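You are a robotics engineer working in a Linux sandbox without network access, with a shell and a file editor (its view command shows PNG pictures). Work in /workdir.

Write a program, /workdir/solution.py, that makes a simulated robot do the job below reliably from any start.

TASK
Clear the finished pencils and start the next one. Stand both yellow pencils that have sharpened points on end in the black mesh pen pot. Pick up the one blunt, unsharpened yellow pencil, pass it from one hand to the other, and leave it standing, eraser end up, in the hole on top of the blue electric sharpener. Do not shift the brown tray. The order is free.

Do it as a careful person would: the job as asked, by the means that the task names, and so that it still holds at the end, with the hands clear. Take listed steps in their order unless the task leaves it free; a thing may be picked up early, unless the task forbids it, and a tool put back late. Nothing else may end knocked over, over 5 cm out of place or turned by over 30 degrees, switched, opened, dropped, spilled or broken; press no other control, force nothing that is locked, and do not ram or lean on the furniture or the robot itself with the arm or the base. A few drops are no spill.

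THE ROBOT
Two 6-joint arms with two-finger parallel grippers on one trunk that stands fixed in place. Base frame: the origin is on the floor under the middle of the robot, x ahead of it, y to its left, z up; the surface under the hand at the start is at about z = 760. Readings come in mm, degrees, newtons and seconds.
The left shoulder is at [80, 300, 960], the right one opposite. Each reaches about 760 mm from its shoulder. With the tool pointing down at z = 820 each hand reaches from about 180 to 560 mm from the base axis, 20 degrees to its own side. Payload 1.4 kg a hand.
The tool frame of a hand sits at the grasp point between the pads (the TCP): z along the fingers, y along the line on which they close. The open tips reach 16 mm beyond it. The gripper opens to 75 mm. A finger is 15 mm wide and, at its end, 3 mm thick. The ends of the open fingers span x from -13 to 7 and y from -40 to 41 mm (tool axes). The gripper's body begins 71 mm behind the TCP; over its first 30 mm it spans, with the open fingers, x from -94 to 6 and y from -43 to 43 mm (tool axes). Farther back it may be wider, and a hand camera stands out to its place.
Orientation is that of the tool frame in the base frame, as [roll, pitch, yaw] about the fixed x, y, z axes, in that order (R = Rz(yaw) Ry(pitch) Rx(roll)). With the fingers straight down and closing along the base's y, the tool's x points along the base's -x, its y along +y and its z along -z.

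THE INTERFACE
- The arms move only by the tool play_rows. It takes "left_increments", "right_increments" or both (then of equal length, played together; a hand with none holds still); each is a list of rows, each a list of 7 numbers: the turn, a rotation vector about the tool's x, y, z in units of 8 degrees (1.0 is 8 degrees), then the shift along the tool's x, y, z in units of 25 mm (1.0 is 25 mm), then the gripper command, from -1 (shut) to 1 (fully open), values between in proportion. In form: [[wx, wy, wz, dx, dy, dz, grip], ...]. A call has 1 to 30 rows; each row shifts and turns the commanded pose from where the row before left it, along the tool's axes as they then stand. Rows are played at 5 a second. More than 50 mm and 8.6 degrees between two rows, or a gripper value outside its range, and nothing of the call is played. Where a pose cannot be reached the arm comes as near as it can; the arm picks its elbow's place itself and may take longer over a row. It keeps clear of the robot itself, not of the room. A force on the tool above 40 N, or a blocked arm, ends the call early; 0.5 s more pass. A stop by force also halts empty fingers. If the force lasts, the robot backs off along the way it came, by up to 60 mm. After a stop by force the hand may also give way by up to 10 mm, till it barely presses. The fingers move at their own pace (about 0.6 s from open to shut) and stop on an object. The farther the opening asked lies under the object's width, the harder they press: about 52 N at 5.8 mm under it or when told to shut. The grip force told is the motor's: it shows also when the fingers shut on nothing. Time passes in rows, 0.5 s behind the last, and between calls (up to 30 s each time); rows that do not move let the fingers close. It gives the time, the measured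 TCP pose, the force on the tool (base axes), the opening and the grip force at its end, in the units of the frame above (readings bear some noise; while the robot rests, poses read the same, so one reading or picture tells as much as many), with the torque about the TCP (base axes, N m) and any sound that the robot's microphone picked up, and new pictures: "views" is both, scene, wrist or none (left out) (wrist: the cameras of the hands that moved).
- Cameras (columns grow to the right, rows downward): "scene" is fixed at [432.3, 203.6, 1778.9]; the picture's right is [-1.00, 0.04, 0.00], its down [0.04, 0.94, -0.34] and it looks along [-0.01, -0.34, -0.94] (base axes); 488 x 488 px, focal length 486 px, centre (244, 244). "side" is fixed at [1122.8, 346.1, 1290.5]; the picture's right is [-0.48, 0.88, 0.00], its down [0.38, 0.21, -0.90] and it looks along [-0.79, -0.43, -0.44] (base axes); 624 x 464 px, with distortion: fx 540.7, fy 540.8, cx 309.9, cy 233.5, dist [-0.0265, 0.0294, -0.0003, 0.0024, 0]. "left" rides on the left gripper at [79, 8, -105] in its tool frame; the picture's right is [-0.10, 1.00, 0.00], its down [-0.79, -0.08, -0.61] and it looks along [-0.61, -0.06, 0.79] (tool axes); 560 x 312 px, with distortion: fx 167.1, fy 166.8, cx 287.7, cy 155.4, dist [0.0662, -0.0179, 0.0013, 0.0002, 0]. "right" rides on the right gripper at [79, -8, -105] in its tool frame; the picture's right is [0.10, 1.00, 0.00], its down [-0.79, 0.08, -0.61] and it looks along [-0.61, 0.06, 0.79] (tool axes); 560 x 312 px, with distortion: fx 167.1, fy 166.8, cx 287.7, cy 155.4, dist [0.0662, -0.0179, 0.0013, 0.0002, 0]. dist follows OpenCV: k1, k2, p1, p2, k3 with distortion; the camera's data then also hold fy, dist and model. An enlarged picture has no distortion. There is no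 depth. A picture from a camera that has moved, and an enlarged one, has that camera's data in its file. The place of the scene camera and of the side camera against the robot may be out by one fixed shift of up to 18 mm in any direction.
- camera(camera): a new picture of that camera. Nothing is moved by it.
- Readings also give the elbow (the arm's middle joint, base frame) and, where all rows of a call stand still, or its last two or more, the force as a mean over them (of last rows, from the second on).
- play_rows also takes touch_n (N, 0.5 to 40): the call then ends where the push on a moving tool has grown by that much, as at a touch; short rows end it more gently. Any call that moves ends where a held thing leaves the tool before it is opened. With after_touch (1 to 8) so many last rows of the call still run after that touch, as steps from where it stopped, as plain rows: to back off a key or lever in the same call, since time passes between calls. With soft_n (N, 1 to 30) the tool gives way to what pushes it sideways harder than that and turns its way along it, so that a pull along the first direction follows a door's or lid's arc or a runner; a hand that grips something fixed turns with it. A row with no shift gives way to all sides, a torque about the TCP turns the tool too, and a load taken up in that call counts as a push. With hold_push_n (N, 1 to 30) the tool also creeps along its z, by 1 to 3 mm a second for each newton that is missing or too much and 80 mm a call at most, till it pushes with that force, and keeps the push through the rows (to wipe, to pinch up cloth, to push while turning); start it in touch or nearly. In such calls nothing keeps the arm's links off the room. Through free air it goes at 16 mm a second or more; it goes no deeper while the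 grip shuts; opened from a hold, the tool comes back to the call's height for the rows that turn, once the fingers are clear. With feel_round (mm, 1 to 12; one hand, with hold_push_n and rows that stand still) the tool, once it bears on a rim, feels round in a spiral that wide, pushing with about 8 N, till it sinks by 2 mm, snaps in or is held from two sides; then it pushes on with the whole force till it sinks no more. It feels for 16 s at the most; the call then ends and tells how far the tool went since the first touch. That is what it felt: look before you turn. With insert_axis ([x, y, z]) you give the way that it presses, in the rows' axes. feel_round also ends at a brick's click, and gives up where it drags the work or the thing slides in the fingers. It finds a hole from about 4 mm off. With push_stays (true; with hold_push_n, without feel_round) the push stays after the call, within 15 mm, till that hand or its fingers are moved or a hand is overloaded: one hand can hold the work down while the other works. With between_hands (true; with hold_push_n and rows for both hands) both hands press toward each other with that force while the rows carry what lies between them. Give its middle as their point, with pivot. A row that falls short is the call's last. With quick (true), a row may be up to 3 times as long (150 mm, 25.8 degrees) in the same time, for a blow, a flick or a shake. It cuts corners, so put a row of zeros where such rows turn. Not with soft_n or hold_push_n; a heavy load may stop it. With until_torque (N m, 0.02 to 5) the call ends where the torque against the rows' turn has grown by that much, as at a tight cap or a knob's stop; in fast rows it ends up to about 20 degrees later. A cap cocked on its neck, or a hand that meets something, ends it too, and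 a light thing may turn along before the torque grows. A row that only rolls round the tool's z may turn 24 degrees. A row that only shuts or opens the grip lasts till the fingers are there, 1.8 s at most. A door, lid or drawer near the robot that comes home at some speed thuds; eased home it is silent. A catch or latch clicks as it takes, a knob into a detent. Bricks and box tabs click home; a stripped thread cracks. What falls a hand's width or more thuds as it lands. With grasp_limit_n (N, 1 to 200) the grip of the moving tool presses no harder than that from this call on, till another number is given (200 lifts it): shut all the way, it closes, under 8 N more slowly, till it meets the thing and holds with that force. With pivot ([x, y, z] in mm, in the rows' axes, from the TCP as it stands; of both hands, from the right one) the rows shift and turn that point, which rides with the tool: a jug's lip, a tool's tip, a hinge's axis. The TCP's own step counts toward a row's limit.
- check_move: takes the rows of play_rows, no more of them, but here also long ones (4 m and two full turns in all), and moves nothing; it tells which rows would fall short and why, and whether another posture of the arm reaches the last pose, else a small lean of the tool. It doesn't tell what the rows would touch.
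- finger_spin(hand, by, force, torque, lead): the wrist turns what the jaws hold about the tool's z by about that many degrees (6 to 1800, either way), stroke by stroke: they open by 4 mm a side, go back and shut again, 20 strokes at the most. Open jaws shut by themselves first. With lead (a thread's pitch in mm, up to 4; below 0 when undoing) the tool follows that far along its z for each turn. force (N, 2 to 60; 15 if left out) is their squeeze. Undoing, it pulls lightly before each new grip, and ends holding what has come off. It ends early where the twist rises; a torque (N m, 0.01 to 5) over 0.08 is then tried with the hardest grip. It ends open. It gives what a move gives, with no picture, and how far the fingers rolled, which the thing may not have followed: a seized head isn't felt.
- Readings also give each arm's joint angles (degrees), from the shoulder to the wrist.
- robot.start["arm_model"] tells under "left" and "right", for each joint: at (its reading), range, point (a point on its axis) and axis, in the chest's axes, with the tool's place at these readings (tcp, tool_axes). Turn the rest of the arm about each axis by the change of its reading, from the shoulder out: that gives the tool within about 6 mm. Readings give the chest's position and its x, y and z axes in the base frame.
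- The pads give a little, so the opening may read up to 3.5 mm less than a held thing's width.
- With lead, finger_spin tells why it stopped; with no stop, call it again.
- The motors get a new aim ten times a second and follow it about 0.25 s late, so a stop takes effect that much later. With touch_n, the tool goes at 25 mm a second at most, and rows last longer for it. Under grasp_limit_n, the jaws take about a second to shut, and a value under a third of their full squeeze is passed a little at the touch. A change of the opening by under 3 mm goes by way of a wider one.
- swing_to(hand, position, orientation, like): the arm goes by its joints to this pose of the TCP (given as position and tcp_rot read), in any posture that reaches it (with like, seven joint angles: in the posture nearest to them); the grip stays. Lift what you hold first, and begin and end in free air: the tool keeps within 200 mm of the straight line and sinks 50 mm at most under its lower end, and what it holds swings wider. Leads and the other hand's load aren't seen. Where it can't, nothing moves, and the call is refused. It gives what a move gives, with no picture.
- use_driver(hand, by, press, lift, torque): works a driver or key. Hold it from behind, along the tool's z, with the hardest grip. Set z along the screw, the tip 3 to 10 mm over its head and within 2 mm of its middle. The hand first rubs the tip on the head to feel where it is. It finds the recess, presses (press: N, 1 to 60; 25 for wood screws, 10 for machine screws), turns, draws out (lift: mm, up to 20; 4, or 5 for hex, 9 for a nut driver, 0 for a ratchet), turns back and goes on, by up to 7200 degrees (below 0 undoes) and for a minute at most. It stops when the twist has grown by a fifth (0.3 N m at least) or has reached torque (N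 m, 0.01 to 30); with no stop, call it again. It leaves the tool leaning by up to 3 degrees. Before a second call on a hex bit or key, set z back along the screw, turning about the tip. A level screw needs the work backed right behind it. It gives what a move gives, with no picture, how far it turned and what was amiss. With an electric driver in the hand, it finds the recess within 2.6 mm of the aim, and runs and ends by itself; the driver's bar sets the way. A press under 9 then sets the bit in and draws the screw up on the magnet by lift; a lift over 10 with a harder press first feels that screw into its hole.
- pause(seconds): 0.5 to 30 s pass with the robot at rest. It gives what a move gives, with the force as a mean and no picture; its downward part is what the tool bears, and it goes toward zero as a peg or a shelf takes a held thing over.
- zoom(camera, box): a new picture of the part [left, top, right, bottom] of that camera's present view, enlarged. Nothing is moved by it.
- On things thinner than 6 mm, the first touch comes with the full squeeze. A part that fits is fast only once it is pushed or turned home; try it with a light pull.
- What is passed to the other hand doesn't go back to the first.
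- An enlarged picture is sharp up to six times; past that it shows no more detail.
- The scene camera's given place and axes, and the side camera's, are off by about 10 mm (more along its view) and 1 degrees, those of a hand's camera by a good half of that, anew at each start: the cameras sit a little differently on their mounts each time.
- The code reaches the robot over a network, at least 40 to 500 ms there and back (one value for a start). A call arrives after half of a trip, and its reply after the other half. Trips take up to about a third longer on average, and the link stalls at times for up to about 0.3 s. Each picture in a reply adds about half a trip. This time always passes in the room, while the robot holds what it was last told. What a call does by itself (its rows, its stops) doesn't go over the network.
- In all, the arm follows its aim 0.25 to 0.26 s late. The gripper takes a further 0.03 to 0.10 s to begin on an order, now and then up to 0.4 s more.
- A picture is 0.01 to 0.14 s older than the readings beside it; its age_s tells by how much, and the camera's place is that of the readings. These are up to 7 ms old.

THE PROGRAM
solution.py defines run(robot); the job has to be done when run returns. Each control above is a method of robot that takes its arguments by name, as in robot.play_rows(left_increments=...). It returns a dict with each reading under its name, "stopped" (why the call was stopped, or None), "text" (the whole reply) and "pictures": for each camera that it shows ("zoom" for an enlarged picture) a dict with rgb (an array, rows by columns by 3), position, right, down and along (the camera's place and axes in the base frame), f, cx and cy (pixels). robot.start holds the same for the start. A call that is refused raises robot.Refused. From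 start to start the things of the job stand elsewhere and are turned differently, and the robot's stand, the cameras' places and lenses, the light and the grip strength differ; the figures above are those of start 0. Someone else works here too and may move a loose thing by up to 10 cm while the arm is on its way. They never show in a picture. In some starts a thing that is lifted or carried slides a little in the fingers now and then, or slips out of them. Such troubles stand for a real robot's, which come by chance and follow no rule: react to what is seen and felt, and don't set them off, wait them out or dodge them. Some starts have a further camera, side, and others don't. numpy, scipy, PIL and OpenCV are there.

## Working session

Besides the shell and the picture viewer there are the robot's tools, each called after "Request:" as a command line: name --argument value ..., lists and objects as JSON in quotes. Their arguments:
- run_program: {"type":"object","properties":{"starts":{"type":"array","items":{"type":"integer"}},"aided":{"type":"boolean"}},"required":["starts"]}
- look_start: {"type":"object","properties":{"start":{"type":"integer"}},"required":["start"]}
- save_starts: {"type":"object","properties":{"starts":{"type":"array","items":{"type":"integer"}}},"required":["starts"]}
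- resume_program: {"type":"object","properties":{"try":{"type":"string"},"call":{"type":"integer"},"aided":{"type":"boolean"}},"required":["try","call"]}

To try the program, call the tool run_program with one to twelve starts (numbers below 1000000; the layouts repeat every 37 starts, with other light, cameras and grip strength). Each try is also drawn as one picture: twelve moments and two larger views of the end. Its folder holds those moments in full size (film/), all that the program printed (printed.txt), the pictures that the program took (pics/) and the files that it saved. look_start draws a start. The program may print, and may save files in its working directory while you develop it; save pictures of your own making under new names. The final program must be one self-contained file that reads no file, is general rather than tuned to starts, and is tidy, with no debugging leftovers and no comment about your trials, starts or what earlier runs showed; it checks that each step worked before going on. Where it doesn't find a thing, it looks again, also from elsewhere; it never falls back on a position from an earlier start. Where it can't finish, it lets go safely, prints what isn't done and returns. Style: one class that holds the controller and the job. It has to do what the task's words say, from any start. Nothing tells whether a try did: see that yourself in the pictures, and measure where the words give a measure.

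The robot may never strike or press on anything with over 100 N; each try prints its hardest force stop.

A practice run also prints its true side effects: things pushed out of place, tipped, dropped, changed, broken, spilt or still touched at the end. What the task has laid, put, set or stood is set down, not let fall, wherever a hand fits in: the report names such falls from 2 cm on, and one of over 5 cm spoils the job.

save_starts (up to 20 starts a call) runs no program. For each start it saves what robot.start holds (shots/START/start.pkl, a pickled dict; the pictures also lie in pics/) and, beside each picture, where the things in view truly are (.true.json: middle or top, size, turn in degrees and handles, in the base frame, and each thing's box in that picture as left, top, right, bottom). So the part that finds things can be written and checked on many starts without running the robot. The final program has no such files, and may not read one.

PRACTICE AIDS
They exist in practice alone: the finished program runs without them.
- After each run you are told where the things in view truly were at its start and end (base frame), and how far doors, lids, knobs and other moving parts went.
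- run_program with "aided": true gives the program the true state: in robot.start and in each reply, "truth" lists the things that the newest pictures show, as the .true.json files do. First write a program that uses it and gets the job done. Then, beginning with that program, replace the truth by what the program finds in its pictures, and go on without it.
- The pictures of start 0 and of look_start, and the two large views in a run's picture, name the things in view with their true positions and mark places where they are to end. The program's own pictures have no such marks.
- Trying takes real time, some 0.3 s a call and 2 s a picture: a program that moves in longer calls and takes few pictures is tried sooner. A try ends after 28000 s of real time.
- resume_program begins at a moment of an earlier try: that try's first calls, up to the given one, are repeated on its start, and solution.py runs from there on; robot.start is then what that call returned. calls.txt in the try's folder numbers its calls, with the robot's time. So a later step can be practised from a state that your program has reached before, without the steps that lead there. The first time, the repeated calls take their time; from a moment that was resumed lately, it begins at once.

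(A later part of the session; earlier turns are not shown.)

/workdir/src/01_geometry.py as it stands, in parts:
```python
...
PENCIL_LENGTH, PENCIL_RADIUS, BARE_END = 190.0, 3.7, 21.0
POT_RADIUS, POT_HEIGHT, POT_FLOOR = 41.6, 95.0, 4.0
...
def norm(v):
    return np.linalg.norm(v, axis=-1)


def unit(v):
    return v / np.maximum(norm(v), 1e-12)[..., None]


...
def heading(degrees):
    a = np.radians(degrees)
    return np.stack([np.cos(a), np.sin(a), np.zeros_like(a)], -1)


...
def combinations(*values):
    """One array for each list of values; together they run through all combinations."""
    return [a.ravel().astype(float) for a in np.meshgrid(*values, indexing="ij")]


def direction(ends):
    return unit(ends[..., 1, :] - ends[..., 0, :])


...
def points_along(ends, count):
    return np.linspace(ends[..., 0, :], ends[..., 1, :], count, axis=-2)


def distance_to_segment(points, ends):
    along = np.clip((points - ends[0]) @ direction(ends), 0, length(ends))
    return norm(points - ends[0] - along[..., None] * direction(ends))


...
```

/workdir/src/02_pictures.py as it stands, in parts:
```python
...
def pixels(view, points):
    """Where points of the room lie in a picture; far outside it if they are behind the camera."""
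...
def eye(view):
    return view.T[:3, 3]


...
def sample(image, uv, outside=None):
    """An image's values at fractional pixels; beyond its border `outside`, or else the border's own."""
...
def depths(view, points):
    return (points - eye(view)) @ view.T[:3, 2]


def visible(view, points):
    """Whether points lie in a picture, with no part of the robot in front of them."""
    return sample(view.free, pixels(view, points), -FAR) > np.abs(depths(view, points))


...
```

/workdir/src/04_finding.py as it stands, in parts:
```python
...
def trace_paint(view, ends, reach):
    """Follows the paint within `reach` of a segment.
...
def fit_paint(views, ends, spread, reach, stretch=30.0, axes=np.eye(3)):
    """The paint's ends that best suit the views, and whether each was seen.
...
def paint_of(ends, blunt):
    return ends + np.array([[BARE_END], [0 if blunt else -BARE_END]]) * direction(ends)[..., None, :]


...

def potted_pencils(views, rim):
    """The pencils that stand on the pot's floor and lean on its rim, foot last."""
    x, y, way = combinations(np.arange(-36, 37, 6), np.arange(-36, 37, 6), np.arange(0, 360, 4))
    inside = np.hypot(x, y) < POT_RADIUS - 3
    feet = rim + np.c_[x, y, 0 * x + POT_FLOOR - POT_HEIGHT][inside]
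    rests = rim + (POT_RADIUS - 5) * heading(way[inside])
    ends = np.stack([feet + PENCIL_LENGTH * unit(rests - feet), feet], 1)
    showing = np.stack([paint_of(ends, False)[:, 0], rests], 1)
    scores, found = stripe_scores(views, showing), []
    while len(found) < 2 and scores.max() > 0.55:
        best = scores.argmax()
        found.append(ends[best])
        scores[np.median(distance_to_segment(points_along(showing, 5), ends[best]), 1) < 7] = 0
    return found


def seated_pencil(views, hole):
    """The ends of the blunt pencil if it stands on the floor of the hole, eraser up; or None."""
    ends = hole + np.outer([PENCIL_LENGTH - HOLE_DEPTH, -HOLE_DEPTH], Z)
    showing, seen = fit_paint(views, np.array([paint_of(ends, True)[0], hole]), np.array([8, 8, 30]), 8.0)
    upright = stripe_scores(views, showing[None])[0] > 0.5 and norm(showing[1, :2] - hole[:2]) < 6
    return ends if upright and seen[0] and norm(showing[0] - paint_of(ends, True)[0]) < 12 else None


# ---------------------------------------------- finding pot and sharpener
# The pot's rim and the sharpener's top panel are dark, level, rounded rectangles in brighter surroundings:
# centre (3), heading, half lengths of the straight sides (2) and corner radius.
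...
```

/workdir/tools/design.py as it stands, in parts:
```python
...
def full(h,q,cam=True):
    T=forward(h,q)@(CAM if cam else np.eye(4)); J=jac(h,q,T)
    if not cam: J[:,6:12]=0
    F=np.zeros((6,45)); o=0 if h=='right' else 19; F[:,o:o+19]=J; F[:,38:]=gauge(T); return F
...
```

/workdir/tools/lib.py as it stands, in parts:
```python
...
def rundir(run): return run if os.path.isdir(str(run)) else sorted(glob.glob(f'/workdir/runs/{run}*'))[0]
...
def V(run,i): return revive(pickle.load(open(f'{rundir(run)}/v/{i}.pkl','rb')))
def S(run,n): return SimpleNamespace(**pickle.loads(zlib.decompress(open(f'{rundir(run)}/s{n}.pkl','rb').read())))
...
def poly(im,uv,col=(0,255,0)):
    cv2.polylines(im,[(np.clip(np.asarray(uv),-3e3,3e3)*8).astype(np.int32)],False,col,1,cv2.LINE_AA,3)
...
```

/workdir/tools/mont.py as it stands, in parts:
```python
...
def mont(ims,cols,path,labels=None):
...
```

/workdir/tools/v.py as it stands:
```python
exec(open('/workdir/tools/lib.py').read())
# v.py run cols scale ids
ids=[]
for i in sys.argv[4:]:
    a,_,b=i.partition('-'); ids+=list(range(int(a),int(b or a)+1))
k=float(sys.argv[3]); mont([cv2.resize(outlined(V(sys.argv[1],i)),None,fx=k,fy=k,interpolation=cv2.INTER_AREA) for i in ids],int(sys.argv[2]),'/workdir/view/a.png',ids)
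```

```bash
cd /workdir; head -60 runs/013_start101/log.txt; echo ------; head -60 runs/013_start102/log.txt; cat src/03_calibration.py
```

```text
[c0 p0 t0 r0] calibrate
[c76 p36 t140 r239] look_round
   pot [702.5  12.6 856.3  41.5] shp [470.1 194.  921.   84.2] potted 0 lying B[494, -245, 824, 684, -237, 819] S[491, -160, 820, 679, -136, 819] S[444, 21, 764, 578, -114, 764]
[c82 p42 t140 r274] pick_up
   pick right at145.0 ang0.0 y[0. 0.] dep4.3 roll 0.0 merit 10.1 [ 578. -114.  764.] 
   glide r False 15 miss [-0.2  0.3  3.5] 0.0deg F[2.9 3.7 4.1]
   shut r 5.9 54.2
[c104 p44 t203 r330] put_in_pot
   grip [45, 46] at145.0 ang0.0 y[0. 0.] dep4.3 -> at146.7 ang0.6 y[1.5 1.7] dep2.5
   line r [710.7  -1.8 910. ] miss [-0.4 -1.3 -0.2] 0.6deg F[-1.2 -0.3  2.7]
   potted 51 [68, -37, 71, -6, 30, -91] [65, -29, 85, 0, 0, -91]
[c125 p51 t263 r423] look_round
   pot [702.6  12.9 856.3  41.4] shp [470.3 194.  921.   84.2] potted 2 lying S[491, -160, 820, 679, -136, 819]
[c135 p59 t272 r449] pick_up
   pick right at135.0 ang156.0 y[-0.  0.] dep2.4 roll 0.0 merit 5.1 [ 679. -136.  819.] relocate
   glide r True 13 miss [ 1.3  0.1 -0.3] 0.2deg F[0.2 0.4 1.5]
   shut r 6.9 54.0
[c154 p61 t312 r494] lay_down
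   grip [62, 63] at135.0 ang156.0 y[-0.  0.] dep2.4 -> at132.5 ang156.5 y[0.5 0.9] dep2.5
   glide r True 9 miss [0.7 0.5 0.3] 0.3deg F[0.8 0.1 0.3]
[c170 p63 t336 r536] look_round
   pot [702.6  12.9 856.3  41.4] shp [470.2 193.7 921.   84.4] potted 2 lying S[433, -21, 764, 578, 102, 764]
[c179 p70 t346 r565] pick_up
   pick left at145.0 ang0.0 y[0. 0.] dep4.3 roll 0.0 merit 10.1 [578. 102. 764.] 
   glide l False 16 miss [-0.9  0.3  3.8] 0.2deg F[-4.3  1.9  5.2]
   shut l 7.0 54.5
[c202 p72 t391 r619] put_in_pot
   grip [73, 74] at145.0 ang0.0 y[0. 0.] dep4.3 -> at147.5 ang-0.6 y[-0.   0.3] dep4.7
   line l [699.6  35.3 911.8] miss [-0.4  1.6  1.6] 0.9deg F[0.2 0.3 1.9]
   potted 79 [70, -29, 80, -6, 6, -91]
[c223 p79 t451 r694] look_round
   potted 89 [67, -24, 85, 0, 0, -91]
   seated 93 False
   pot [702.5  12.9 856.3  41.3] shp [470.2 193.9 921.   84.3] potted 1 lying B[499, -245, 823, 688, -236, 820]
[c281 p105 t636 r910] pick_up
   pick right at95.0 ang156.0 y[-0.  0.] dep2.4 roll -14.0 merit 6.4 [ 688. -236.  820.] 
   glide r True 13 miss [ 0.7 -0.1 -0.6] 0.2deg F[ 0.5  0.4 -0.2]
   shut r 6.2 53.9
[c300 p107 t663 r943] hand_over
   grip [108, 109] at95.0 ang156.0 y[-0.  0.] dep2.4 -> at93.7 ang155.8 y[1.  0.4] dep2.9
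   grip [110, 111, 112] at93.7 ang155.8 y[1.  0.4] dep2.9 -> at93.4 ang155.6 y[0.5 1.2] dep2.5
   glide l True 12 miss [ 0.4 -0.1  1.5] 0.3deg F[-2.1  2.8  1.6]
   shut l 6.2 54.7
[c324 p112 t703 r1011] put_in_sharpener
   grip [113, 114] at155.0 ang8.0 y[0. 0.] dep0.3 -> at157.7 ang8.6 y[-0.4  4.4] dep-0.4
   grip [115, 116] at157.7 ang8.6 y[-0.4  4.4] dep-0.4 -> at157.4 ang8.2 y[1.5 4.3] dep1.6
   glide l True 18 miss [ 0.4  0.2 -0.4] 0.1deg F[-3.2  1.7  0.1]
   seated 118 True
[c363 p118 t792 r1141] look_round
   potted 125 [67, -24, 85, 0, 0, -91]
   seated 127 True
   travel off left [ 0.4  1.8  0.1  0.6 -0.1  0.1] [ 24.  41.  46.  87.  53. -92.]
   pot [702.5  12.9 856.3  41.3] shp [470.2 193.7 921.   84.2] potted 1 lying
Trouble: a pencil is not to be seen.
[c414 p140 t965 r1361] look_round
   potted 147 [67, -24, 85, 0, 0, -91]
   seated 149 True
   pot [702.6  12.9 856.3  41.3] shp [470.2 193.7 921.   84.2] potted 1 lying
Trouble: a pencil is not to be seen.
[c465 p162 t1140 r1564] look_round
------
[c0 p0 t0 r0] calibrate
[c76 p36 t137 r244] look_round
   pot [680.7 -28.8 857.6  41.8] shp [468.5 191.3 921.   83.5] potted 0 lying B[490, -249, 825, 680, -244, 821] S[486, -164, 820, 675, -143, 821] S[548, 50, 764, 432, -101, 764]
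[c83 p42 t154 r278] pick_up
   pick right at135.0 ang-16.0 y[0. 0.] dep6.7 roll 0.0 merit 7.1 [ 432. -101.  764.] 
   glide r False 18 miss [-0.5 -0.5  4.1] 0.2deg F[-1.3 -1.2  5.4]
   shut r 6.7 53.3
[c107 p44 t204 r334] put_in_pot
   grip [45, 46] at135.0 ang-16.0 y[0. 0.] dep6.7 -> at139.3 ang-15.5 y[2.2 1.1] dep6.8
   line r [685.1 -30.9 903.8] miss [-0.1 -0.8  1.5] 0.5deg F[1.8 0.5 1.3]
   potted 51 [78, 0, 77, -12, 0, -91] [82, 8, 58, -36, 0, -91]
[c127 p51 t261 r417] look_round
   pot [681.1 -29.  857.6  41.8] shp [468.6 191.5 920.9  83.4] potted 2 lying B[490, -249, 825, 680, -244, 821] S[486, -164, 820, 675, -143, 821]
[c136 p59 t267 r445] pick_up
   pick right at145.0 ang172.0 y[-0.  0.] dep0.3 roll 0.0 merit 5.9 [ 675. -143.  821.] relocate
   glide r True 14 miss [-2.1 -0.  -3. ] 0.5deg F[-6.5 -2.4  0.6]
   shut r 7.2 53.3
[c156 p61 t308 r492] lay_down
   grip [62, 63] at145.0 ang172.0 y[-0.  0.] dep0.3 -> at148.9 ang173.6 y[ 0.  -0.2] dep0.3
   glide r True 4 miss [-1.  -1.5  0.1] 0.1deg F[0.8 1.3 0.6]
[c167 p63 t331 r531] look_round
   pot [681.  -29.  857.6  41.7] shp [468.7 191.5 920.9  83.4] potted 2 lying B[490, -249, 825, 680, -244, 821] S[381, 25, 764, 527, -97, 764]
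[c177 p71 t343 r564] pick_up
   pick right at135.0 ang0.0 y[0. 0.] dep4.3 roll 0.0 merit 9.6 [527. -97. 764.] 
   glide r False 17 miss [-0.3  0.2  3.9] 0.1deg F[2.9 4.2 6.9]
   shut r 6.9 53.2
[c201 p73 t387 r619] put_in_pot
   grip [74, 75] at135.0 ang0.0 y[0. 0.] dep4.3 -> at135.5 ang-0.7 y[-1.1 -0.4] dep5.7
   line r [671.4 -42.2 902.6] miss [ 1.6 -2.9 -1.1] 0.5deg F[-0.2 -1.   1.8]
   potted 80 [80, 13, 67, -24, 0, -91]
[c222 p80 t448 r697] look_round
   travel off left [-0.2  0.6 -1.8  0.7 -0.5  0. ] [  8.4  56.7  22.8  53.3  53.4 102.9]
   potted 92 [80, 13, 67, -24, 0, -91]
   seated 96 False
   travel off right [-0.5  3.4 -2.4  1.4  0.1 -0. ] [  3.6  64.4  27.5  13.8 -14.8 -56.5]
   travel off left [ 0.1 -1.3  1.9 -1.6 -0.1 -0.3] [ -2.4  64.2  31.7   2.7  64.3 101.7]
   travel off right [-0.3  1.1 -1.8  1.2 -0.4  0.5] [ 21.7  44.   57.5  18.7  36.1 -43.5]
   travel off right [-0.5  1.5 -3.2  1.1 -0.4  0.2] [ 33.4  26.8  27.4  53.8  12.7 -71. ]
   pot [681.  -29.  857.6  41.7] shp [468.7 191.5 920.9  83.4] potted 1 lying B[490, -249, 825, 680, -244, 821]
[c329 p128 t790 r1101] pick_up
   pick right at95.0 ang164.0 y[-0.  0.] dep1.4 roll -14.0 merit 6.9 [ 680. -244.  821.] 
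   travel off right [-0.3  0.6 -1.7  0.8 -0.4  0.1] [13.4 54.6 32.1 81.9 16.6  7.9]
   glide r True 13 miss [1.5 1.  0.6] 0.4deg F[-1.8  0.4  1. ]
   shut r 6.5 52.7
[c348 p130 t817 r1140] hand_over
   grip [131, 132] at95.0 ang164.0 y[-0.  0.] dep1.4 -> at93.1 ang163.8 y[ 0.5 -0.4] dep1.7
   grip [133, 134, 135] at93.1 ang163.8 y[ 0.5 -0.4] dep1.7 -> at92.4 ang163.7 y[0.8 1. ] dep1.5
   glide l True 12 miss [-0.6  1.5 -2.2] 0.3deg F[-2.   2.2  1.7]
   shut l 6.3 52.7
[c372 p135 t854 r1209] put_in_sharpener
   travel off right [-0.6  1.9 -4.   1.5 -0.3 -0.3] [ 29.4  39.7  23.3  61.7 -64.2 -91.3]
   grip [136, 137] at155.0 ang8.0 y[0. 0.] dep0.3 -> at145.0 ang8.2 y[-0.1 -0.1] dep5.1
   travel off right [-0.3  1.2 -2.3  0.3 -0.   0.4] [ 29.4  39.7  23.3  61.7 -64.2 -91.3]
   grip [138, 139] at145.0 ang8.2 y[-0.1 -0.1] dep5.1 -> at145.0 ang8.2 y[-0.1 -0.1] dep3.3
   travel off right [-0.8  1.1 -2.8  1.  -0.3  0.2] [ 29.4  50.4  22.1  41.5 -56.5 -91.6]
   grip [140, 141] at145.0 ang8.2 y[-0.1 -0.1] dep3.3 -> at157.0 ang8.0 y[2.6 4.9] dep-0.2
   glide l True 13 miss [-0.3  0.4  0.4] 0.2deg F[ 0.3 -0.7  1.3]
   seated 143 True
[c415 p143 t964 r1394] look_round
   travel off left [ 0.1  0.5 -2.   1.1 -0.   0.3] [  8.4  56.7  22.8  53.3  53.4 102.9]
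# ------------------------------------------------------------- calibration

HAND_VIEW_SPREAD = np.r_[[0.09] * 3, [0.7] * 3]
FIXED_VIEW_SPREAD = np.r_[[1.0] * 3, [18.0] * 3]


def hand_camera_pose(arm, view):
    """The true pose of a hand's camera, from the joint angles read with its picture."""
    mount = inverse(forward(NOMINAL[arm.hand], view.q)) @ view.given
    return forward(arm, view.q + joint_errors(arm, view.q, view.slack)) @ mount @ small_pose(arm.errors[MOUNT])


def camera_jacobian(arm, view, T):
    """How a hand's camera turns and shifts with each of its arm's errors."""
    def about(points, axes):
        return np.hstack([axes, np.radians(np.cross(axes, T[:3, 3] - points))]).T

    joints = about(*arm_chain(arm, view.q)[1:])
    torques, sides = joint_loads(arm, view.q, view.slack)
    return np.hstack([joints, np.kron(np.eye(2), T[:3, :3]), about(arm.base[:3, 3], np.eye(3)), np.eye(6)[:, 3:],
                      joints * torques, joints * sides])


def find_features(view):
    """Rays (camera frame, z = 1) and descriptors of features, in the picture and in its map of the desk."""
    grey = (255 * (view.grey / 255) ** 0.7).astype(np.uint8)
    mask = cv2.erode(np.uint8(view.free == FAR), np.ones((9, 9)), borderValue=0)
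    desk = desk_grid(20)
    on_desk = pixels(view, desk).astype(np.float32)
    desk_mask = sample(mask, on_desk, 0) * (unit(desk - eye(view))[..., 2] < -0.45)
    found, codes = [np.zeros((0, 2))], [np.zeros((0, 128), np.float32)]
    for image, allowed, back in ((grey, mask, None), (sample(grey, on_desk), desk_mask, on_desk)):
        keys, code = cv2.SIFT_create(900, contrastThreshold=0.012).detectAndCompute(image, allowed)
        if keys:
            uv = np.array([k.pt for k in keys]) - 0.25
            found.append(camera_rays(view, uv if back is None else sample(back, uv))[:, :2])
            codes.append(np.sqrt(code / code.sum(1, keepdims=True)))
    return np.vstack(found), np.vstack(codes)


def link_features(features, poses, tolerance):
    """Tracks of (view, feature) that look alike and whose rays meet within `tolerance` (rad)."""
    sights = [unit(np.c_[f, np.ones(len(f))]) @ T[:3, :3].T for (f, _), T in zip(features, poses)]
    links = []
    for i in range(len(features)):
        for j in range(i):
            if min(len(sights[i]), len(sights[j])) < 8:
                continue
            distance = np.sqrt(np.maximum(2 - 2 * features[i][1] @ features[j][1].T, 0))
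            a, b = np.arange(len(distance)), distance.argmin(1)
            nearest = np.partition(distance, 1, axis=1)
            plane = unit(np.cross(poses[i][:3, 3] - poses[j][:3, 3] + 1e-6, sights[i]))
            good = ((nearest[:, 0] < (0.75 if tolerance > 0.03 else 0.85) * nearest[:, 1]) & (distance.argmin(0)[b] == a)
                    & (np.abs((plane * sights[j][b]).sum(1)) < tolerance))
            a, b = a[good], b[good]
            if tolerance > 0.03:
                if len(a) < 12:
                    continue
                agree = cv2.findEssentialMat(features[i][0][a], features[j][0][b], np.eye(3), cv2.RANSAC, 0.99, 0.005)[1]
                if agree is None or agree.sum() < 10:
                    continue
                a, b = a[agree[:, 0] > 0], b[agree[:, 0] > 0]
            links += [(distance[m, n], (i, m), (j, n)) for m, n in zip(a, b)]
    track_of = {}
    for _, a, b in sorted(links):
        first, second = track_of.setdefault(a, dict([a])), track_of.setdefault(b, dict([b]))
        if not first.keys() & second.keys():
            first.update(second)
            track_of.update({item: first for item in second.items()})
    return [t for t in {id(t): t for t in track_of.values()}.values() if len(t) >= 3]


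def reduced_system(poses, points, seen_by, owner, seen, scale):
    """Normal equations of the reprojection error in the poses alone, and the step of the points."""
    R, offset = poses[seen_by, :3, :3], points[owner] - poses[seen_by, :3, 3]
    local = np.einsum("nji,nj->ni", R, offset)
    depth = np.maximum(local[:, 2:], 30)
    miss = local[:, :2] / depth - seen
    weight = (local[:, 2] > 30) / (scale**2 + (miss**2).sum(1))
    by_point = np.dstack([np.tile(np.eye(2), (len(R), 1, 1)), -local[:, :2] / depth]) / depth[:, :, None] @ R.transpose(0, 2, 1)
    by_pose = np.dstack([np.radians(np.cross(by_point, offset[:, None, :])), -by_point])
    pose_t, point_t = (weight[:, None, None] * J.transpose(0, 2, 1) for J in (by_pose, by_point))
    n, m = len(poses), len(points)
    U, V, W = np.zeros((n, n, 6, 6)), np.tile(1e-4 * np.eye(3), (m, 1, 1)), np.zeros((m, n, 6, 3))
    pose_slope, point_slope = np.zeros((n, 6, 1)), np.zeros((m, 3, 1))
    np.add.at(U, (seen_by, seen_by), pose_t @ by_pose)
    np.add.at(V, owner, point_t @ by_point)
    np.add.at(pose_slope, seen_by, pose_t @ miss[:, :, None])
    np.add.at(point_slope, owner, point_t @ miss[:, :, None])
    W[owner, seen_by] = pose_t @ by_point
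    W, V = W.reshape(m, 6 * n, 3), np.linalg.inv(V)
    WV = W @ V
    S = U.transpose(0, 2, 1, 3).reshape(6 * n, 6 * n) - np.tensordot(WV, W, ([0, 2], [0, 2]))
    slope = pose_slope.ravel() - (WV @ point_slope).sum(0)[:, 0]
    return S, slope, lambda step: -(V @ point_slope)[:, :, 0] - step @ WV, np.hypot(*miss.T)


def calibrate(views):
    """Bundle adjustment of both arms' errors and of the views' poses.

    Returns the arms, each view's pose, and how many of its features agree with the result.
    """
    features = [find_features(view) for view in views]
    n, k = len(views), len(USUAL_ERRORS)
    guess = np.r_[USUAL_ERRORS, USUAL_ERRORS, np.zeros(6 * n)]
    spread = np.concatenate([ERROR_SPREAD] * 2 + [HAND_VIEW_SPREAD if v.camera in SIDE else FIXED_VIEW_SPREAD for v in views])
    part = {"left": slice(0, k), "right": slice(k, 2 * k)}
    state = guess.copy()

    def model():
        arms = {hand: make_arm(hand, state[part[hand]]) for hand in SIDE}
        poses, J = [], np.hstack([np.zeros((6 * n, 2 * k)), np.eye(6 * n)])
        for i, (view, rest) in enumerate(zip(views, state[2 * k:].reshape(n, 6))):
            T = view.given
            if view.camera in SIDE:
                T = hand_camera_pose(arms[view.camera], view)
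                J[6 * i:6 * i + 6, part[view.camera]] = camera_jacobian(arms[view.camera], view, T)
            poses.append(pose(turn(rest[:3], 1.0) @ T[:3, :3], T[:3, 3] + rest[3:]))
        return arms, np.array(poses), J

    agreeing = np.zeros(n)
    for tolerance, scales in ((0.15, (0.03, 0.01, 0.004)), (0.012, (0.004, 0.003))):
        tracks = link_features(features, model()[1], tolerance)
        if not tracks:
            break
        owner, seen_by = np.array([(t, i) for t, track in enumerate(tracks) for i in track]).T
        seen = np.array([features[i][0][f] for track in tracks for i, f in track.items()])
        for scale in scales:
            poses = model()[1]
            sights = np.einsum("nij,nj->ni", poses[seen_by, :3, :3], unit(np.c_[seen, np.ones(len(seen))]))
            points = meeting_points(poses[seen_by, :3, 3], sights, owner, len(tracks))
            for _ in range(6):
                _, poses, J = model()
                S, slope, point_step, miss = reduced_system(poses, points, seen_by, owner, seen, scale)
                step = -np.linalg.solve(J.T @ S @ J + np.diag(spread**-2), J.T @ slope + (state - guess) / spread**2)
                state = state + step
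                points += point_step(J @ step)
        agreeing = np.bincount(seen_by, miss < 0.006, n)
    return *model()[:2], agreeing
```

```bash
cd /workdir; cat tools/mont.py; cat > tools/a1.py <<'E'
exec(open('/workdir/tools/lib.py').read())
ims=[];lab=[]
for run,ids in (('013_start101',(49,50,51)),('013_start101',(77,78,79)),('013_start102',(78,79,80)),('013_start103',(66,67,68))):
    for i in ids:
        v=V(run,i); ims.append(cv2.resize(v.rgb,None,fx=420/max(v.rgb.shape),fy=420/max(v.rgb.shape),interpolation=cv2.INTER_AREA)); lab.append(f'{run[-3:]}:{i} {v.camera}')
mont(ims,3,'/workdir/view/a.png',lab)
E
python3 tools/a1.py
```

```text
import sys,pickle,numpy as np,cv2
def mont(ims,cols,path,labels=None):
    h=max(i.shape[0] for i in ims); w=max(i.shape[1] for i in ims)
    rows=(len(ims)+cols-1)//cols
    M=np.zeros((rows*h,cols*w,3),np.uint8)
    for k,i in enumerate(ims):
        i=np.ascontiguousarray(i).copy()
        if labels: cv2.putText(i,str(labels[k]),(4,16),0,0.55,(0,255,0),1)
        M[k//cols*h:k//cols*h+i.shape[0],k%cols*w:k%cols*w+i.shape[1]]=i
    cv2.imwrite(path,M[:,:,::-1])
if __name__=='__main__':
    cam=sys.argv[1]; S=[int(x) for x in sys.argv[4:]]
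    mont([pickle.load(open(f'shots/{s}/start.pkl','rb'))['pictures'][cam]['rgb'] for s in S],int(sys.argv[2]),sys.argv[3],S)
```

View /workdir/view/a.png

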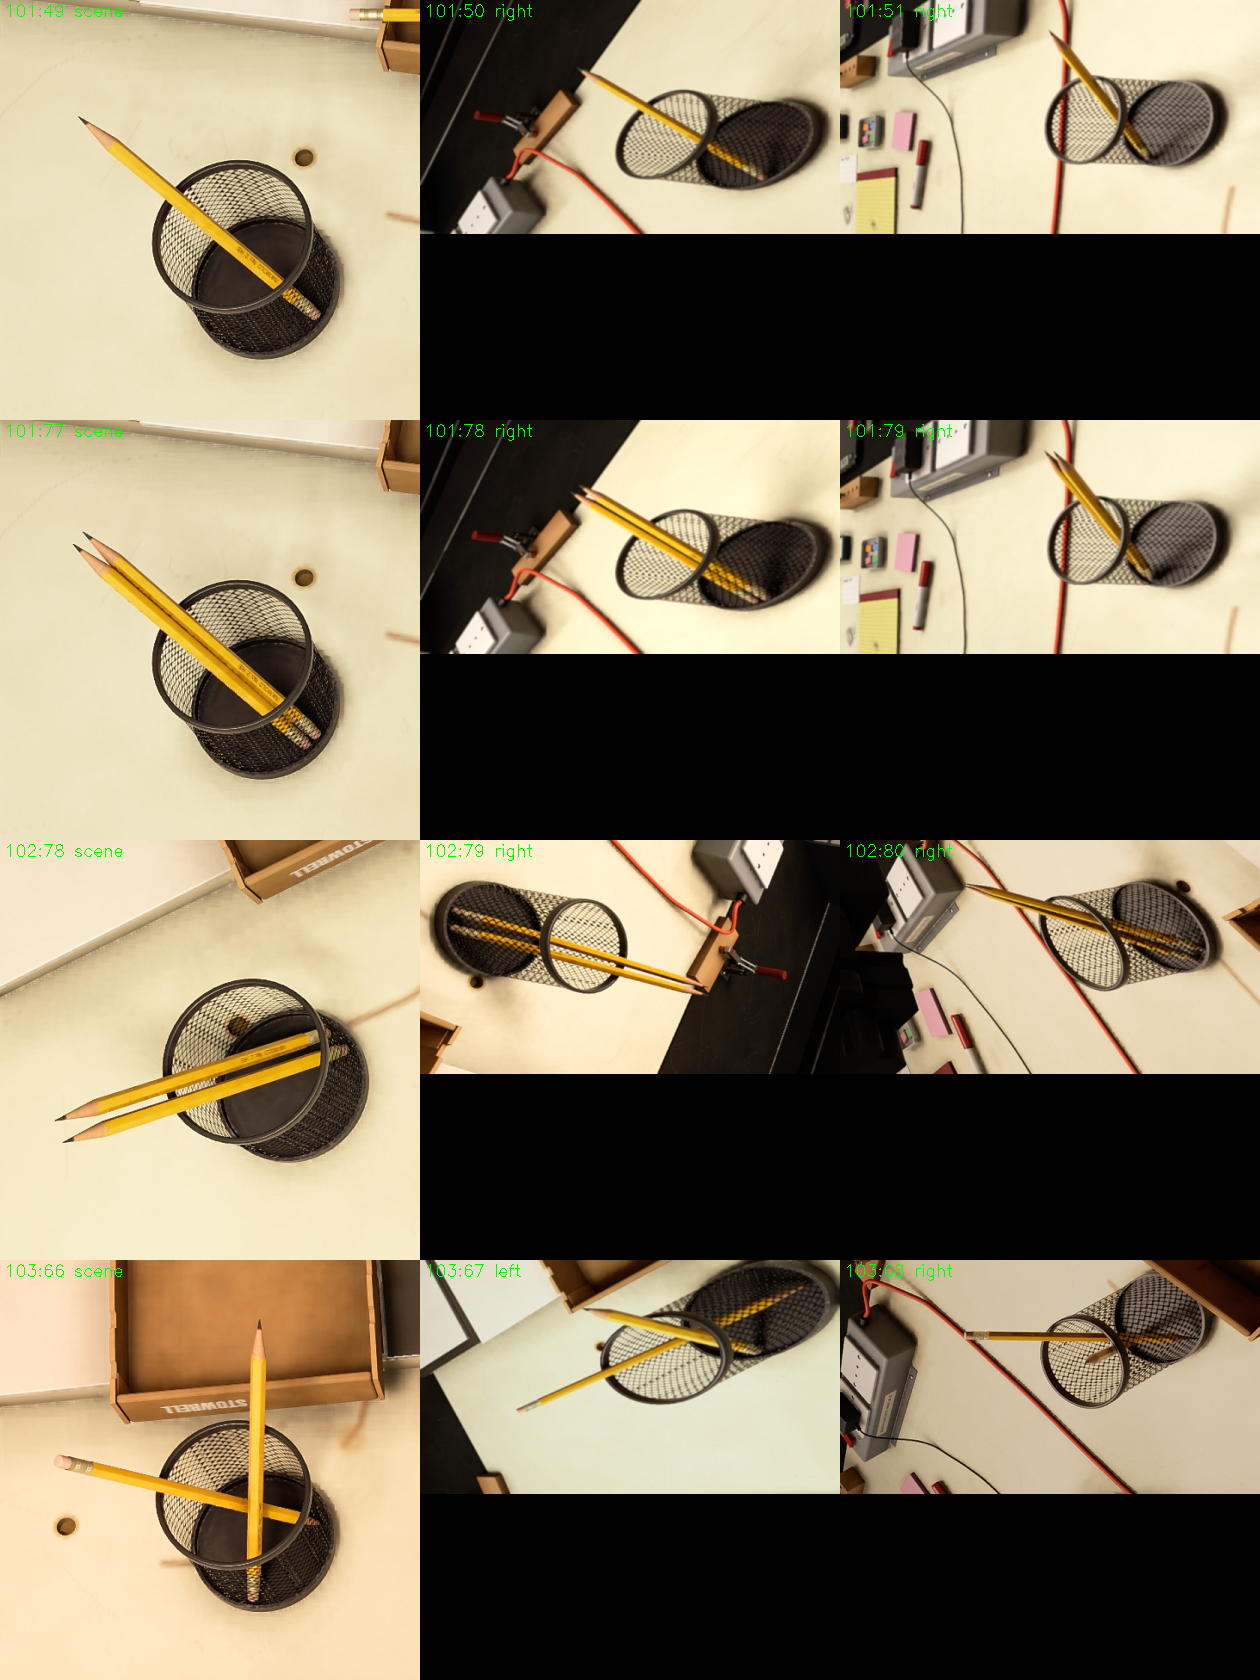

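```bash
cd /workdir; cp -r src src_old_2; python3 - <<'E'
import re
p='src/04_finding.py'; s=open(p).read()
a=s.index('def potted_pencils'); b=s.index('def seated_pencil')
new='''def potted_pencils(views, rim):
    """The pencils that stand on the pot's floor and lean on its rim, foot last. Two may touch all along."""
    x, y, way = combinations(np.arange(-36, 37, 4), np.arange(-36, 37, 4), np.arange(0, 360, 2))
    inside = np.hypot(x, y) < POT_RADIUS - 3
    feet = rim + np.c_[x, y, 0 * x + POT_FLOOR - POT_HEIGHT][inside]
    down = unit(feet - rim - (POT_RADIUS - 5) * heading(way[inside]))
    ends = np.stack([feet - PENCIL_LENGTH * down, feet], 1)
    points = ends[:, :1] + down[:, None] * (BARE_END + np.r_[-10, -5, 3:100:8])[:, None]
    hits, weights = np.zeros(len(ends)), np.full(len(ends), 2.0)
    for view in views:
        paint = np.clip(5 * view.yellow / (view.grey + 20) - 1.2, 0, 1)
        across = unit(np.cross(down[:, None], points - eye(view)))
        inner, outer = (np.minimum(*(sample(paint, pixels(view, points + k * across)) for k in (-half, half))) for half in (1.8, 5.6))
        seen = visible(view, points)
        hits += ((inner - outer) * seen)[:, 2:].sum(1) - (inner * seen)[:, :2].sum(1)
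        weights += seen[:, 2:].sum(1)
    scores, found = hits / weights, []
    while len(found) < 2 and scores.max() > 0.5:
        found.append(ends[scores.argmax()])
        apart = [np.median(distance_to_segment(pixels(view, points), pixels(view, found[-1])), 1) * depths(view, rim) / view.K[0, 0]
                 for view in views]
        scores[np.max(apart, 0) < 6] = 0
    return found


'''
open(p,'w').write(s[:a]+new+s[b:])
E
cat > tools/t10.py <<'E'
exec(open('/workdir/tools/lib.py').read())
import re,inspect
src=open('/workdir/src/04_finding.py').read(); f=src[src.index('def potted_pencils'):src.index('def seated_pencil')]
exec(f.replace("        found.append(","        SC.append(scores.max()); found.append(").replace("    return found","    SC.append(scores.max()); return found"))
ims=[];lab=[]
for run in sys.argv[1:]:
    d=rundir(run); L=open(d+'/log.txt').read()
    snaps=sorted(int(x[len(d)+2:-4]) for x in glob.glob(d+'/s*.pkl'))
    pot=S(d,snaps[1]).pot
    for last in [int(m) for m in re.findall(r'^   potted (\d+)',L,re.M)][:3]:
        ids=[last]
        while V(d,ids[0]).camera!='scene': ids.insert(0,ids[0]-1)
        vs=[V(d,i) for i in ids]
        for sub in (vs[:1],vs):
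            SC=[]; t=time.time(); r=potted_pencils(sub,pot[:3])
            print(run,ids[:len(sub)],len(r),np.round(SC,2).tolist(),*[(e-pot[:3]).ravel().round().astype(int).tolist() for e in r],round(time.time()-t,1))
            if len(sub)==1:
                im=vs[0].rgb.copy()
                for e in r: poly(im,pixels(vs[0],e),(0,0,255))
                ims.append(cv2.resize(im,(300,300),interpolation=cv2.INTER_AREA)); lab.append(f'{run[-3:]}:{ids[0]}')
mont(ims,5,'/workdir/view/a.png',lab)
E
OMP_NUM_THREADS=1 python3 tools/t10.py 013_start101 013_start102 013_start103 013_start104
```

```text
013_start101 [49] 2 [0.87, 0.7, 0.62] [48, -14, 97, 20, -16, -91] [-49, 45, 89, -8, 0, -91] 1.1
013_start101 [49, 50, 51] 0 [0.37] 1.9
013_start101 [77] 2 [0.87, 0.85, 0.69] [45, -14, 97, 20, -20, -91] [51, -11, 97, 20, -12, -91] 0.7
013_start101 [77, 78, 79] 2 [0.55, 0.54, 0.48] [70, -26, 81, -4, 8, -91] [76, -32, 58, -28, 24, -91] 2.3
013_start101 [87] 2 [0.87, 0.85, 0.69] [45, -14, 97, 20, -20, -91] [51, -11, 97, 20, -12, -91] 0.8
013_start101 [87, 88, 89] 2 [0.56, 0.55, 0.49] [76, -30, 64, -24, 16, -91] [70, -26, 81, -4, 8, -91] 2.2
013_start102 [49] 2 [0.87, 0.77, 0.49] [61, 8, 91, 12, -16, -91] [-46, 36, 93, -20, -4, -91] 0.7
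013_start102 [49, 50, 51] 0 [0.38] 1.5
013_start102 [78] 2 [0.87, 0.87, 0.76] [60, 11, 90, 12, -24, -91] [60, 22, 90, 12, -12, -91] 1.0
013_start102 [78, 79, 80] 0 [0.41] 2.0
013_start102 [90] 2 [0.87, 0.87, 0.77] [60, 11, 90, 12, -24, -91] [60, 22, 90, 12, -12, -91] 1.0
013_start102 [90, 91, 92] 0 [0.45] 2.0
013_start103 [49] 2 [0.87, 0.67, 0.42] [59, 9, 90, 12, -24, -91] [-41, 42, 91, -24, -8, -91] 1.0
013_start103 [49, 50, 51] 0 [0.37] 2.0
013_start103 [66] 2 [0.87, 0.79, 0.76] [59, 9, 90, 12, -24, -91] [-24, 58, 91, 4, 12, -91] 1.0
013_start103 [66, 67, 68] 0 [0.4] 1.5
013_start104 [49] 2 [0.87, 0.63, 0.32] [58, 10, 93, 16, -12, -91] [-34, 29, 97, -32, 4, -91] 0.7
013_start104 [49, 50, 51] 0 [0.37] 1.4
013_start104 [66] 2 [0.87, 0.85, 0.64] [-68, -20, 83, 8, -16, -91] [57, 16, 93, 16, -8, -91] 0.7
013_start104 [66, 67, 68] 0 [0.36] 1.4
```

View /workdir/view/a.png

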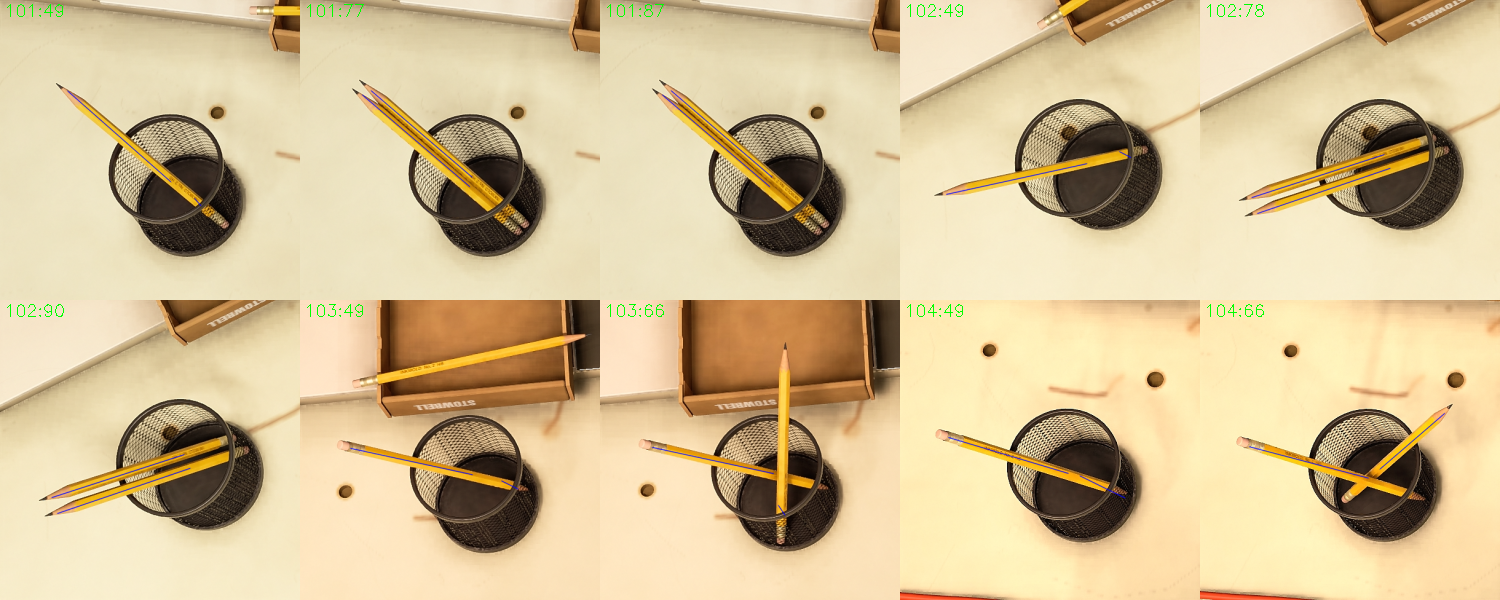

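```bash
cd /workdir; python3 - <<'E'
p='src/04_finding.py'; s=open(p).read()
a=s.index('def potted_pencils'); b=s.index('def seated_pencil')
new='''def potted_pencils(view, rim):
    """The pencils that stand on the pot's floor and lean on its rim, foot last. Two may touch all along."""
    x, y, way = combinations(np.arange(-36, 37, 4), np.arange(-36, 37, 4), np.arange(0, 360, 2))
    inside = np.hypot(x, y) < POT_RADIUS - 3
    feet = rim + np.c_[x, y, 0 * x + POT_FLOOR - POT_HEIGHT][inside]
    down = unit(feet - rim - (POT_RADIUS - 5) * heading(way[inside]))
    ends = np.stack([feet - PENCIL_LENGTH * down, feet], 1)
    points = points_along(paint_of(ends, False), 16)
    across = np.cross(down[:, None], unit(points - eye(view)))
    paint = np.clip(5 * view.yellow / (view.grey + 20) - 1.2, 0, 1)
    inner, outer = (np.minimum(*(sample(paint, pixels(view, points + k * unit(across)), 0) for k in (-half, half))) for half in (1.8, 5.6))
    scores, found = ((inner - outer - 0.5) * norm(across)).mean(1), []
    while len(found) < 2 and scores.max() > 0.02:
        found.append(ends[scores.argmax()])
        apart = distance_to_segment(pixels(view, points), pixels(view, found[-1])) * depths(view, rim) / view.K[0, 0]
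        scores[np.median(apart, 1) < 6] = 0
    return found


'''
open(p,'w').write(s[:a]+new+s[b:])
E
cat > tools/t10.py <<'E'
exec(open('/workdir/tools/lib.py').read())
import re,inspect
src=open('/workdir/src/04_finding.py').read(); f=src[src.index('def potted_pencils'):src.index('def seated_pencil')]
exec(f.replace("        found.append(","        SC.append(scores.max()); found.append(").replace("    return found","    SC.append(scores.max()); return found"))
ims=[];lab=[]
for run in sys.argv[1:]:
    d=rundir(run); L=open(d+'/log.txt').read()
    snaps=sorted(int(x[len(d)+2:-4]) for x in glob.glob(d+'/s*.pkl'))
    pot=S(d,snaps[1]).pot
    for last in [int(m) for m in re.findall(r'^   potted (\d+)',L,re.M)][:2]:
        ids=[last]
        while V(d,ids[0]).camera!='scene': ids.insert(0,ids[0]-1)
        for i in ids:
            v=V(d,i)
            SC=[]; t=time.time(); r=potted_pencils(v,pot[:3])
            print(run,i,v.camera,len(r),np.round(SC,2).tolist(),*[(e-pot[:3]).ravel().round().astype(int).tolist() for e in r],round(time.time()-t,1))
            if v.camera=='scene':
                im=v.rgb.copy()
                for e in r: poly(im,pixels(v,e),(0,0,255))
                ims.append(cv2.resize(im,(360,360),interpolation=cv2.INTER_AREA)); lab.append(f'{run[-3:]}:{ids[0]}')
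mont(ims,4,'/workdir/view/a.png',lab)
E
OMP_NUM_THREADS=1 python3 tools/t10.py 013_start101 013_start102 013_start103 013_start104
```

```text
013_start101 49 scene 1 [0.35, 0.0] [75, -33, 62, -28, 12, -91] 0.8
013_start101 50 right 1 [0.24, 0.0] [75, -31, 67, -20, 16, -91] 0.7
013_start101 51 right 1 [0.14, 0.0] [79, -19, 63, -24, 24, -91] 0.7
013_start101 77 scene 2 [0.34, 0.33, 0.0] [77, -28, 64, -24, 16, -91] [74, -36, 59, -32, 12, -91] 0.8
013_start101 78 right 2 [0.37, 0.36, 0.0] [77, -29, 62, -28, 12, -91] [77, -25, 66, -20, 20, -91] 0.8
013_start101 79 right 1 [0.19, 0.0] [80, -16, 60, -28, 24, -91] 0.6
013_start102 49 scene 1 [0.33, 0.0] [82, -4, 61, -32, -4, -91] 0.7
013_start102 50 right 1 [0.31, 0.0] [82, 4, 61, -32, 0, -91] 0.7
013_start102 51 right 1 [0.1, 0.0] [64, -20, 80, 4, 36, -91] 0.7
013_start102 78 scene 2 [0.33, 0.29, 0.0] [82, 11, 61, -32, -4, -91] [81, 0, 61, -32, -16, -91] 0.8
013_start102 79 right 2 [0.39, 0.27, 0.0] [80, 9, 69, -20, -12, -91] [80, 19, 61, -32, 0, -91] 0.8
013_start102 80 right 1 [0.19, 0.0] [80, 19, 62, -28, -16, -91] 0.7
013_start103 49 scene 1 [0.34, 0.0] [82, -7, 61, -32, -8, -91] 0.6
013_start103 50 left 1 [0.35, 0.0] [82, -2, 58, -36, -4, -91] 0.6
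013_start103 51 right 0 [-0.04] 0.5
013_start103 66 scene 2 [0.29, 0.24, 0.0] [81, -7, 65, -28, -8, -91] [-29, -77, 57, 8, 36, -91] 0.8
013_start103 67 left 2 [0.35, 0.15, 0.0] [82, -4, 58, -36, -4, -91] [-28, -73, 69, 28, 12, -91] 0.7
013_start103 68 right 0 [-0.05] 0.6
013_start104 49 scene 1 [0.33, 0.0] [82, -2, 61, -32, 0, -91] 0.6
013_start104 50 right 1 [0.22, 0.0] [74, -2, 79, -8, 16, -91] 0.7
013_start104 51 right 1 [0.19, 0.0] [80, 13, 62, -32, 12, -91] 0.7
013_start104 66 scene 2 [0.3, 0.21, 0.0] [82, 1, 58, -36, 8, -91] [-74, -36, 60, 32, 8, -91] 0.8
013_start104 67 right 1 [0.28, 0.0] [78, 8, 72, -20, 16, -91] 0.6
013_start104 68 right 2 [0.16, 0.02, 0.0] [77, 23, 61, -36, 12, -91] [-71, -32, 65, 12, 36, -91] 0.8
```

```bash
cd /workdir; sed -i 's/scores.max() > 0.02:/scores.max() > 0.05:/' src/04_finding.py; python3 tools/v.py 013_start102 3 0.7 136-141
```

```text
(no output)
```

View /workdir/view/a.png

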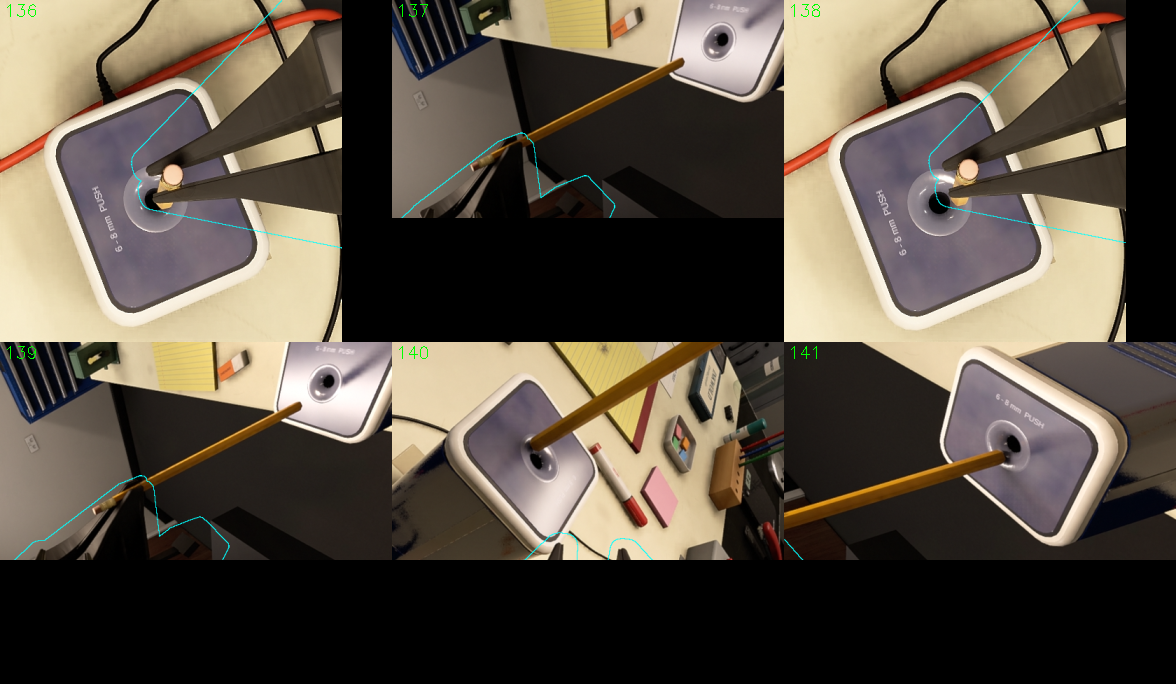

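```bash
cd /workdir; cat > tools/a1.py <<'E'
exec(open('/workdir/tools/lib.py').read())
run='013_start102'; s=S(run,372); 
vs=[V(run,i) for i in (136,137,138,139,140,141)]
v=vs[1]
# pencil upright over hole
hole=s.sharpener[:3]
ends=hole+np.outer([220,30],Z)
paint=paint_of(ends,True)
for v in (vs[1],vs[3]):
    p,seen=fit_paint([v],paint,15,8.,1.)
    print(p-hole,seen,trace_paint(v,p,4.))
    pts=p[1]+np.outer(np.arange(-150,20,5),direction(p))
    print(sample(v.yellow,pixels(v,pts)).round(), sample(v.rgb,pixels(v,pts))[::4].tolist())
E
python3 tools/a1.py
```

```text
[[  1.8   1.  199. ]
 [  1.    0.6  30. ]] [False False] (array([[ 470.3,  192.5, 1092.9],
       [ 469.6,  192.1,  915.9]]), [False, False])
[ -1.   9.  15.  20.  20.  19.  22.  23.  24.  24.  26.  26.  28.  29.  28.  28.  31.  32.  30.  30.  30.  29.  32.  31.  30.  32.  31.  28.  26.  24. -70. -70. -71.
 -57.] [[8, 5, 3], [77, 42, 3], [82, 46, 3], [91, 52, 3], [96, 54, 2], [98, 56, 4], [99, 58, 5], [89, 50, 4], [242, 230, 227]]
[[ -3.3  -2.  199. ]
 [ -3.8  -2.3  30. ]] [False False] (array([[ 465.3,  189.4, 1086. ],
       [ 464.8,  189.2,  938. ]]), [False, False])
[ -4.  -0.  -2.  14.  20.  25.  24.  25.  26.  25.  26.  31.  28.  30.  31.  34.  34.  34.  37.  35.  35.  35.  33.  32.  34.  30.  31.  32.  29.  26.  26.   1. -73.
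 -64.] [[43, 34, 26], [81, 43, 3], [88, 51, 4], [99, 56, 5], [108, 64, 6], [112, 65, 5], [115, 66, 6], [101, 60, 8], [255, 248, 244]]
```

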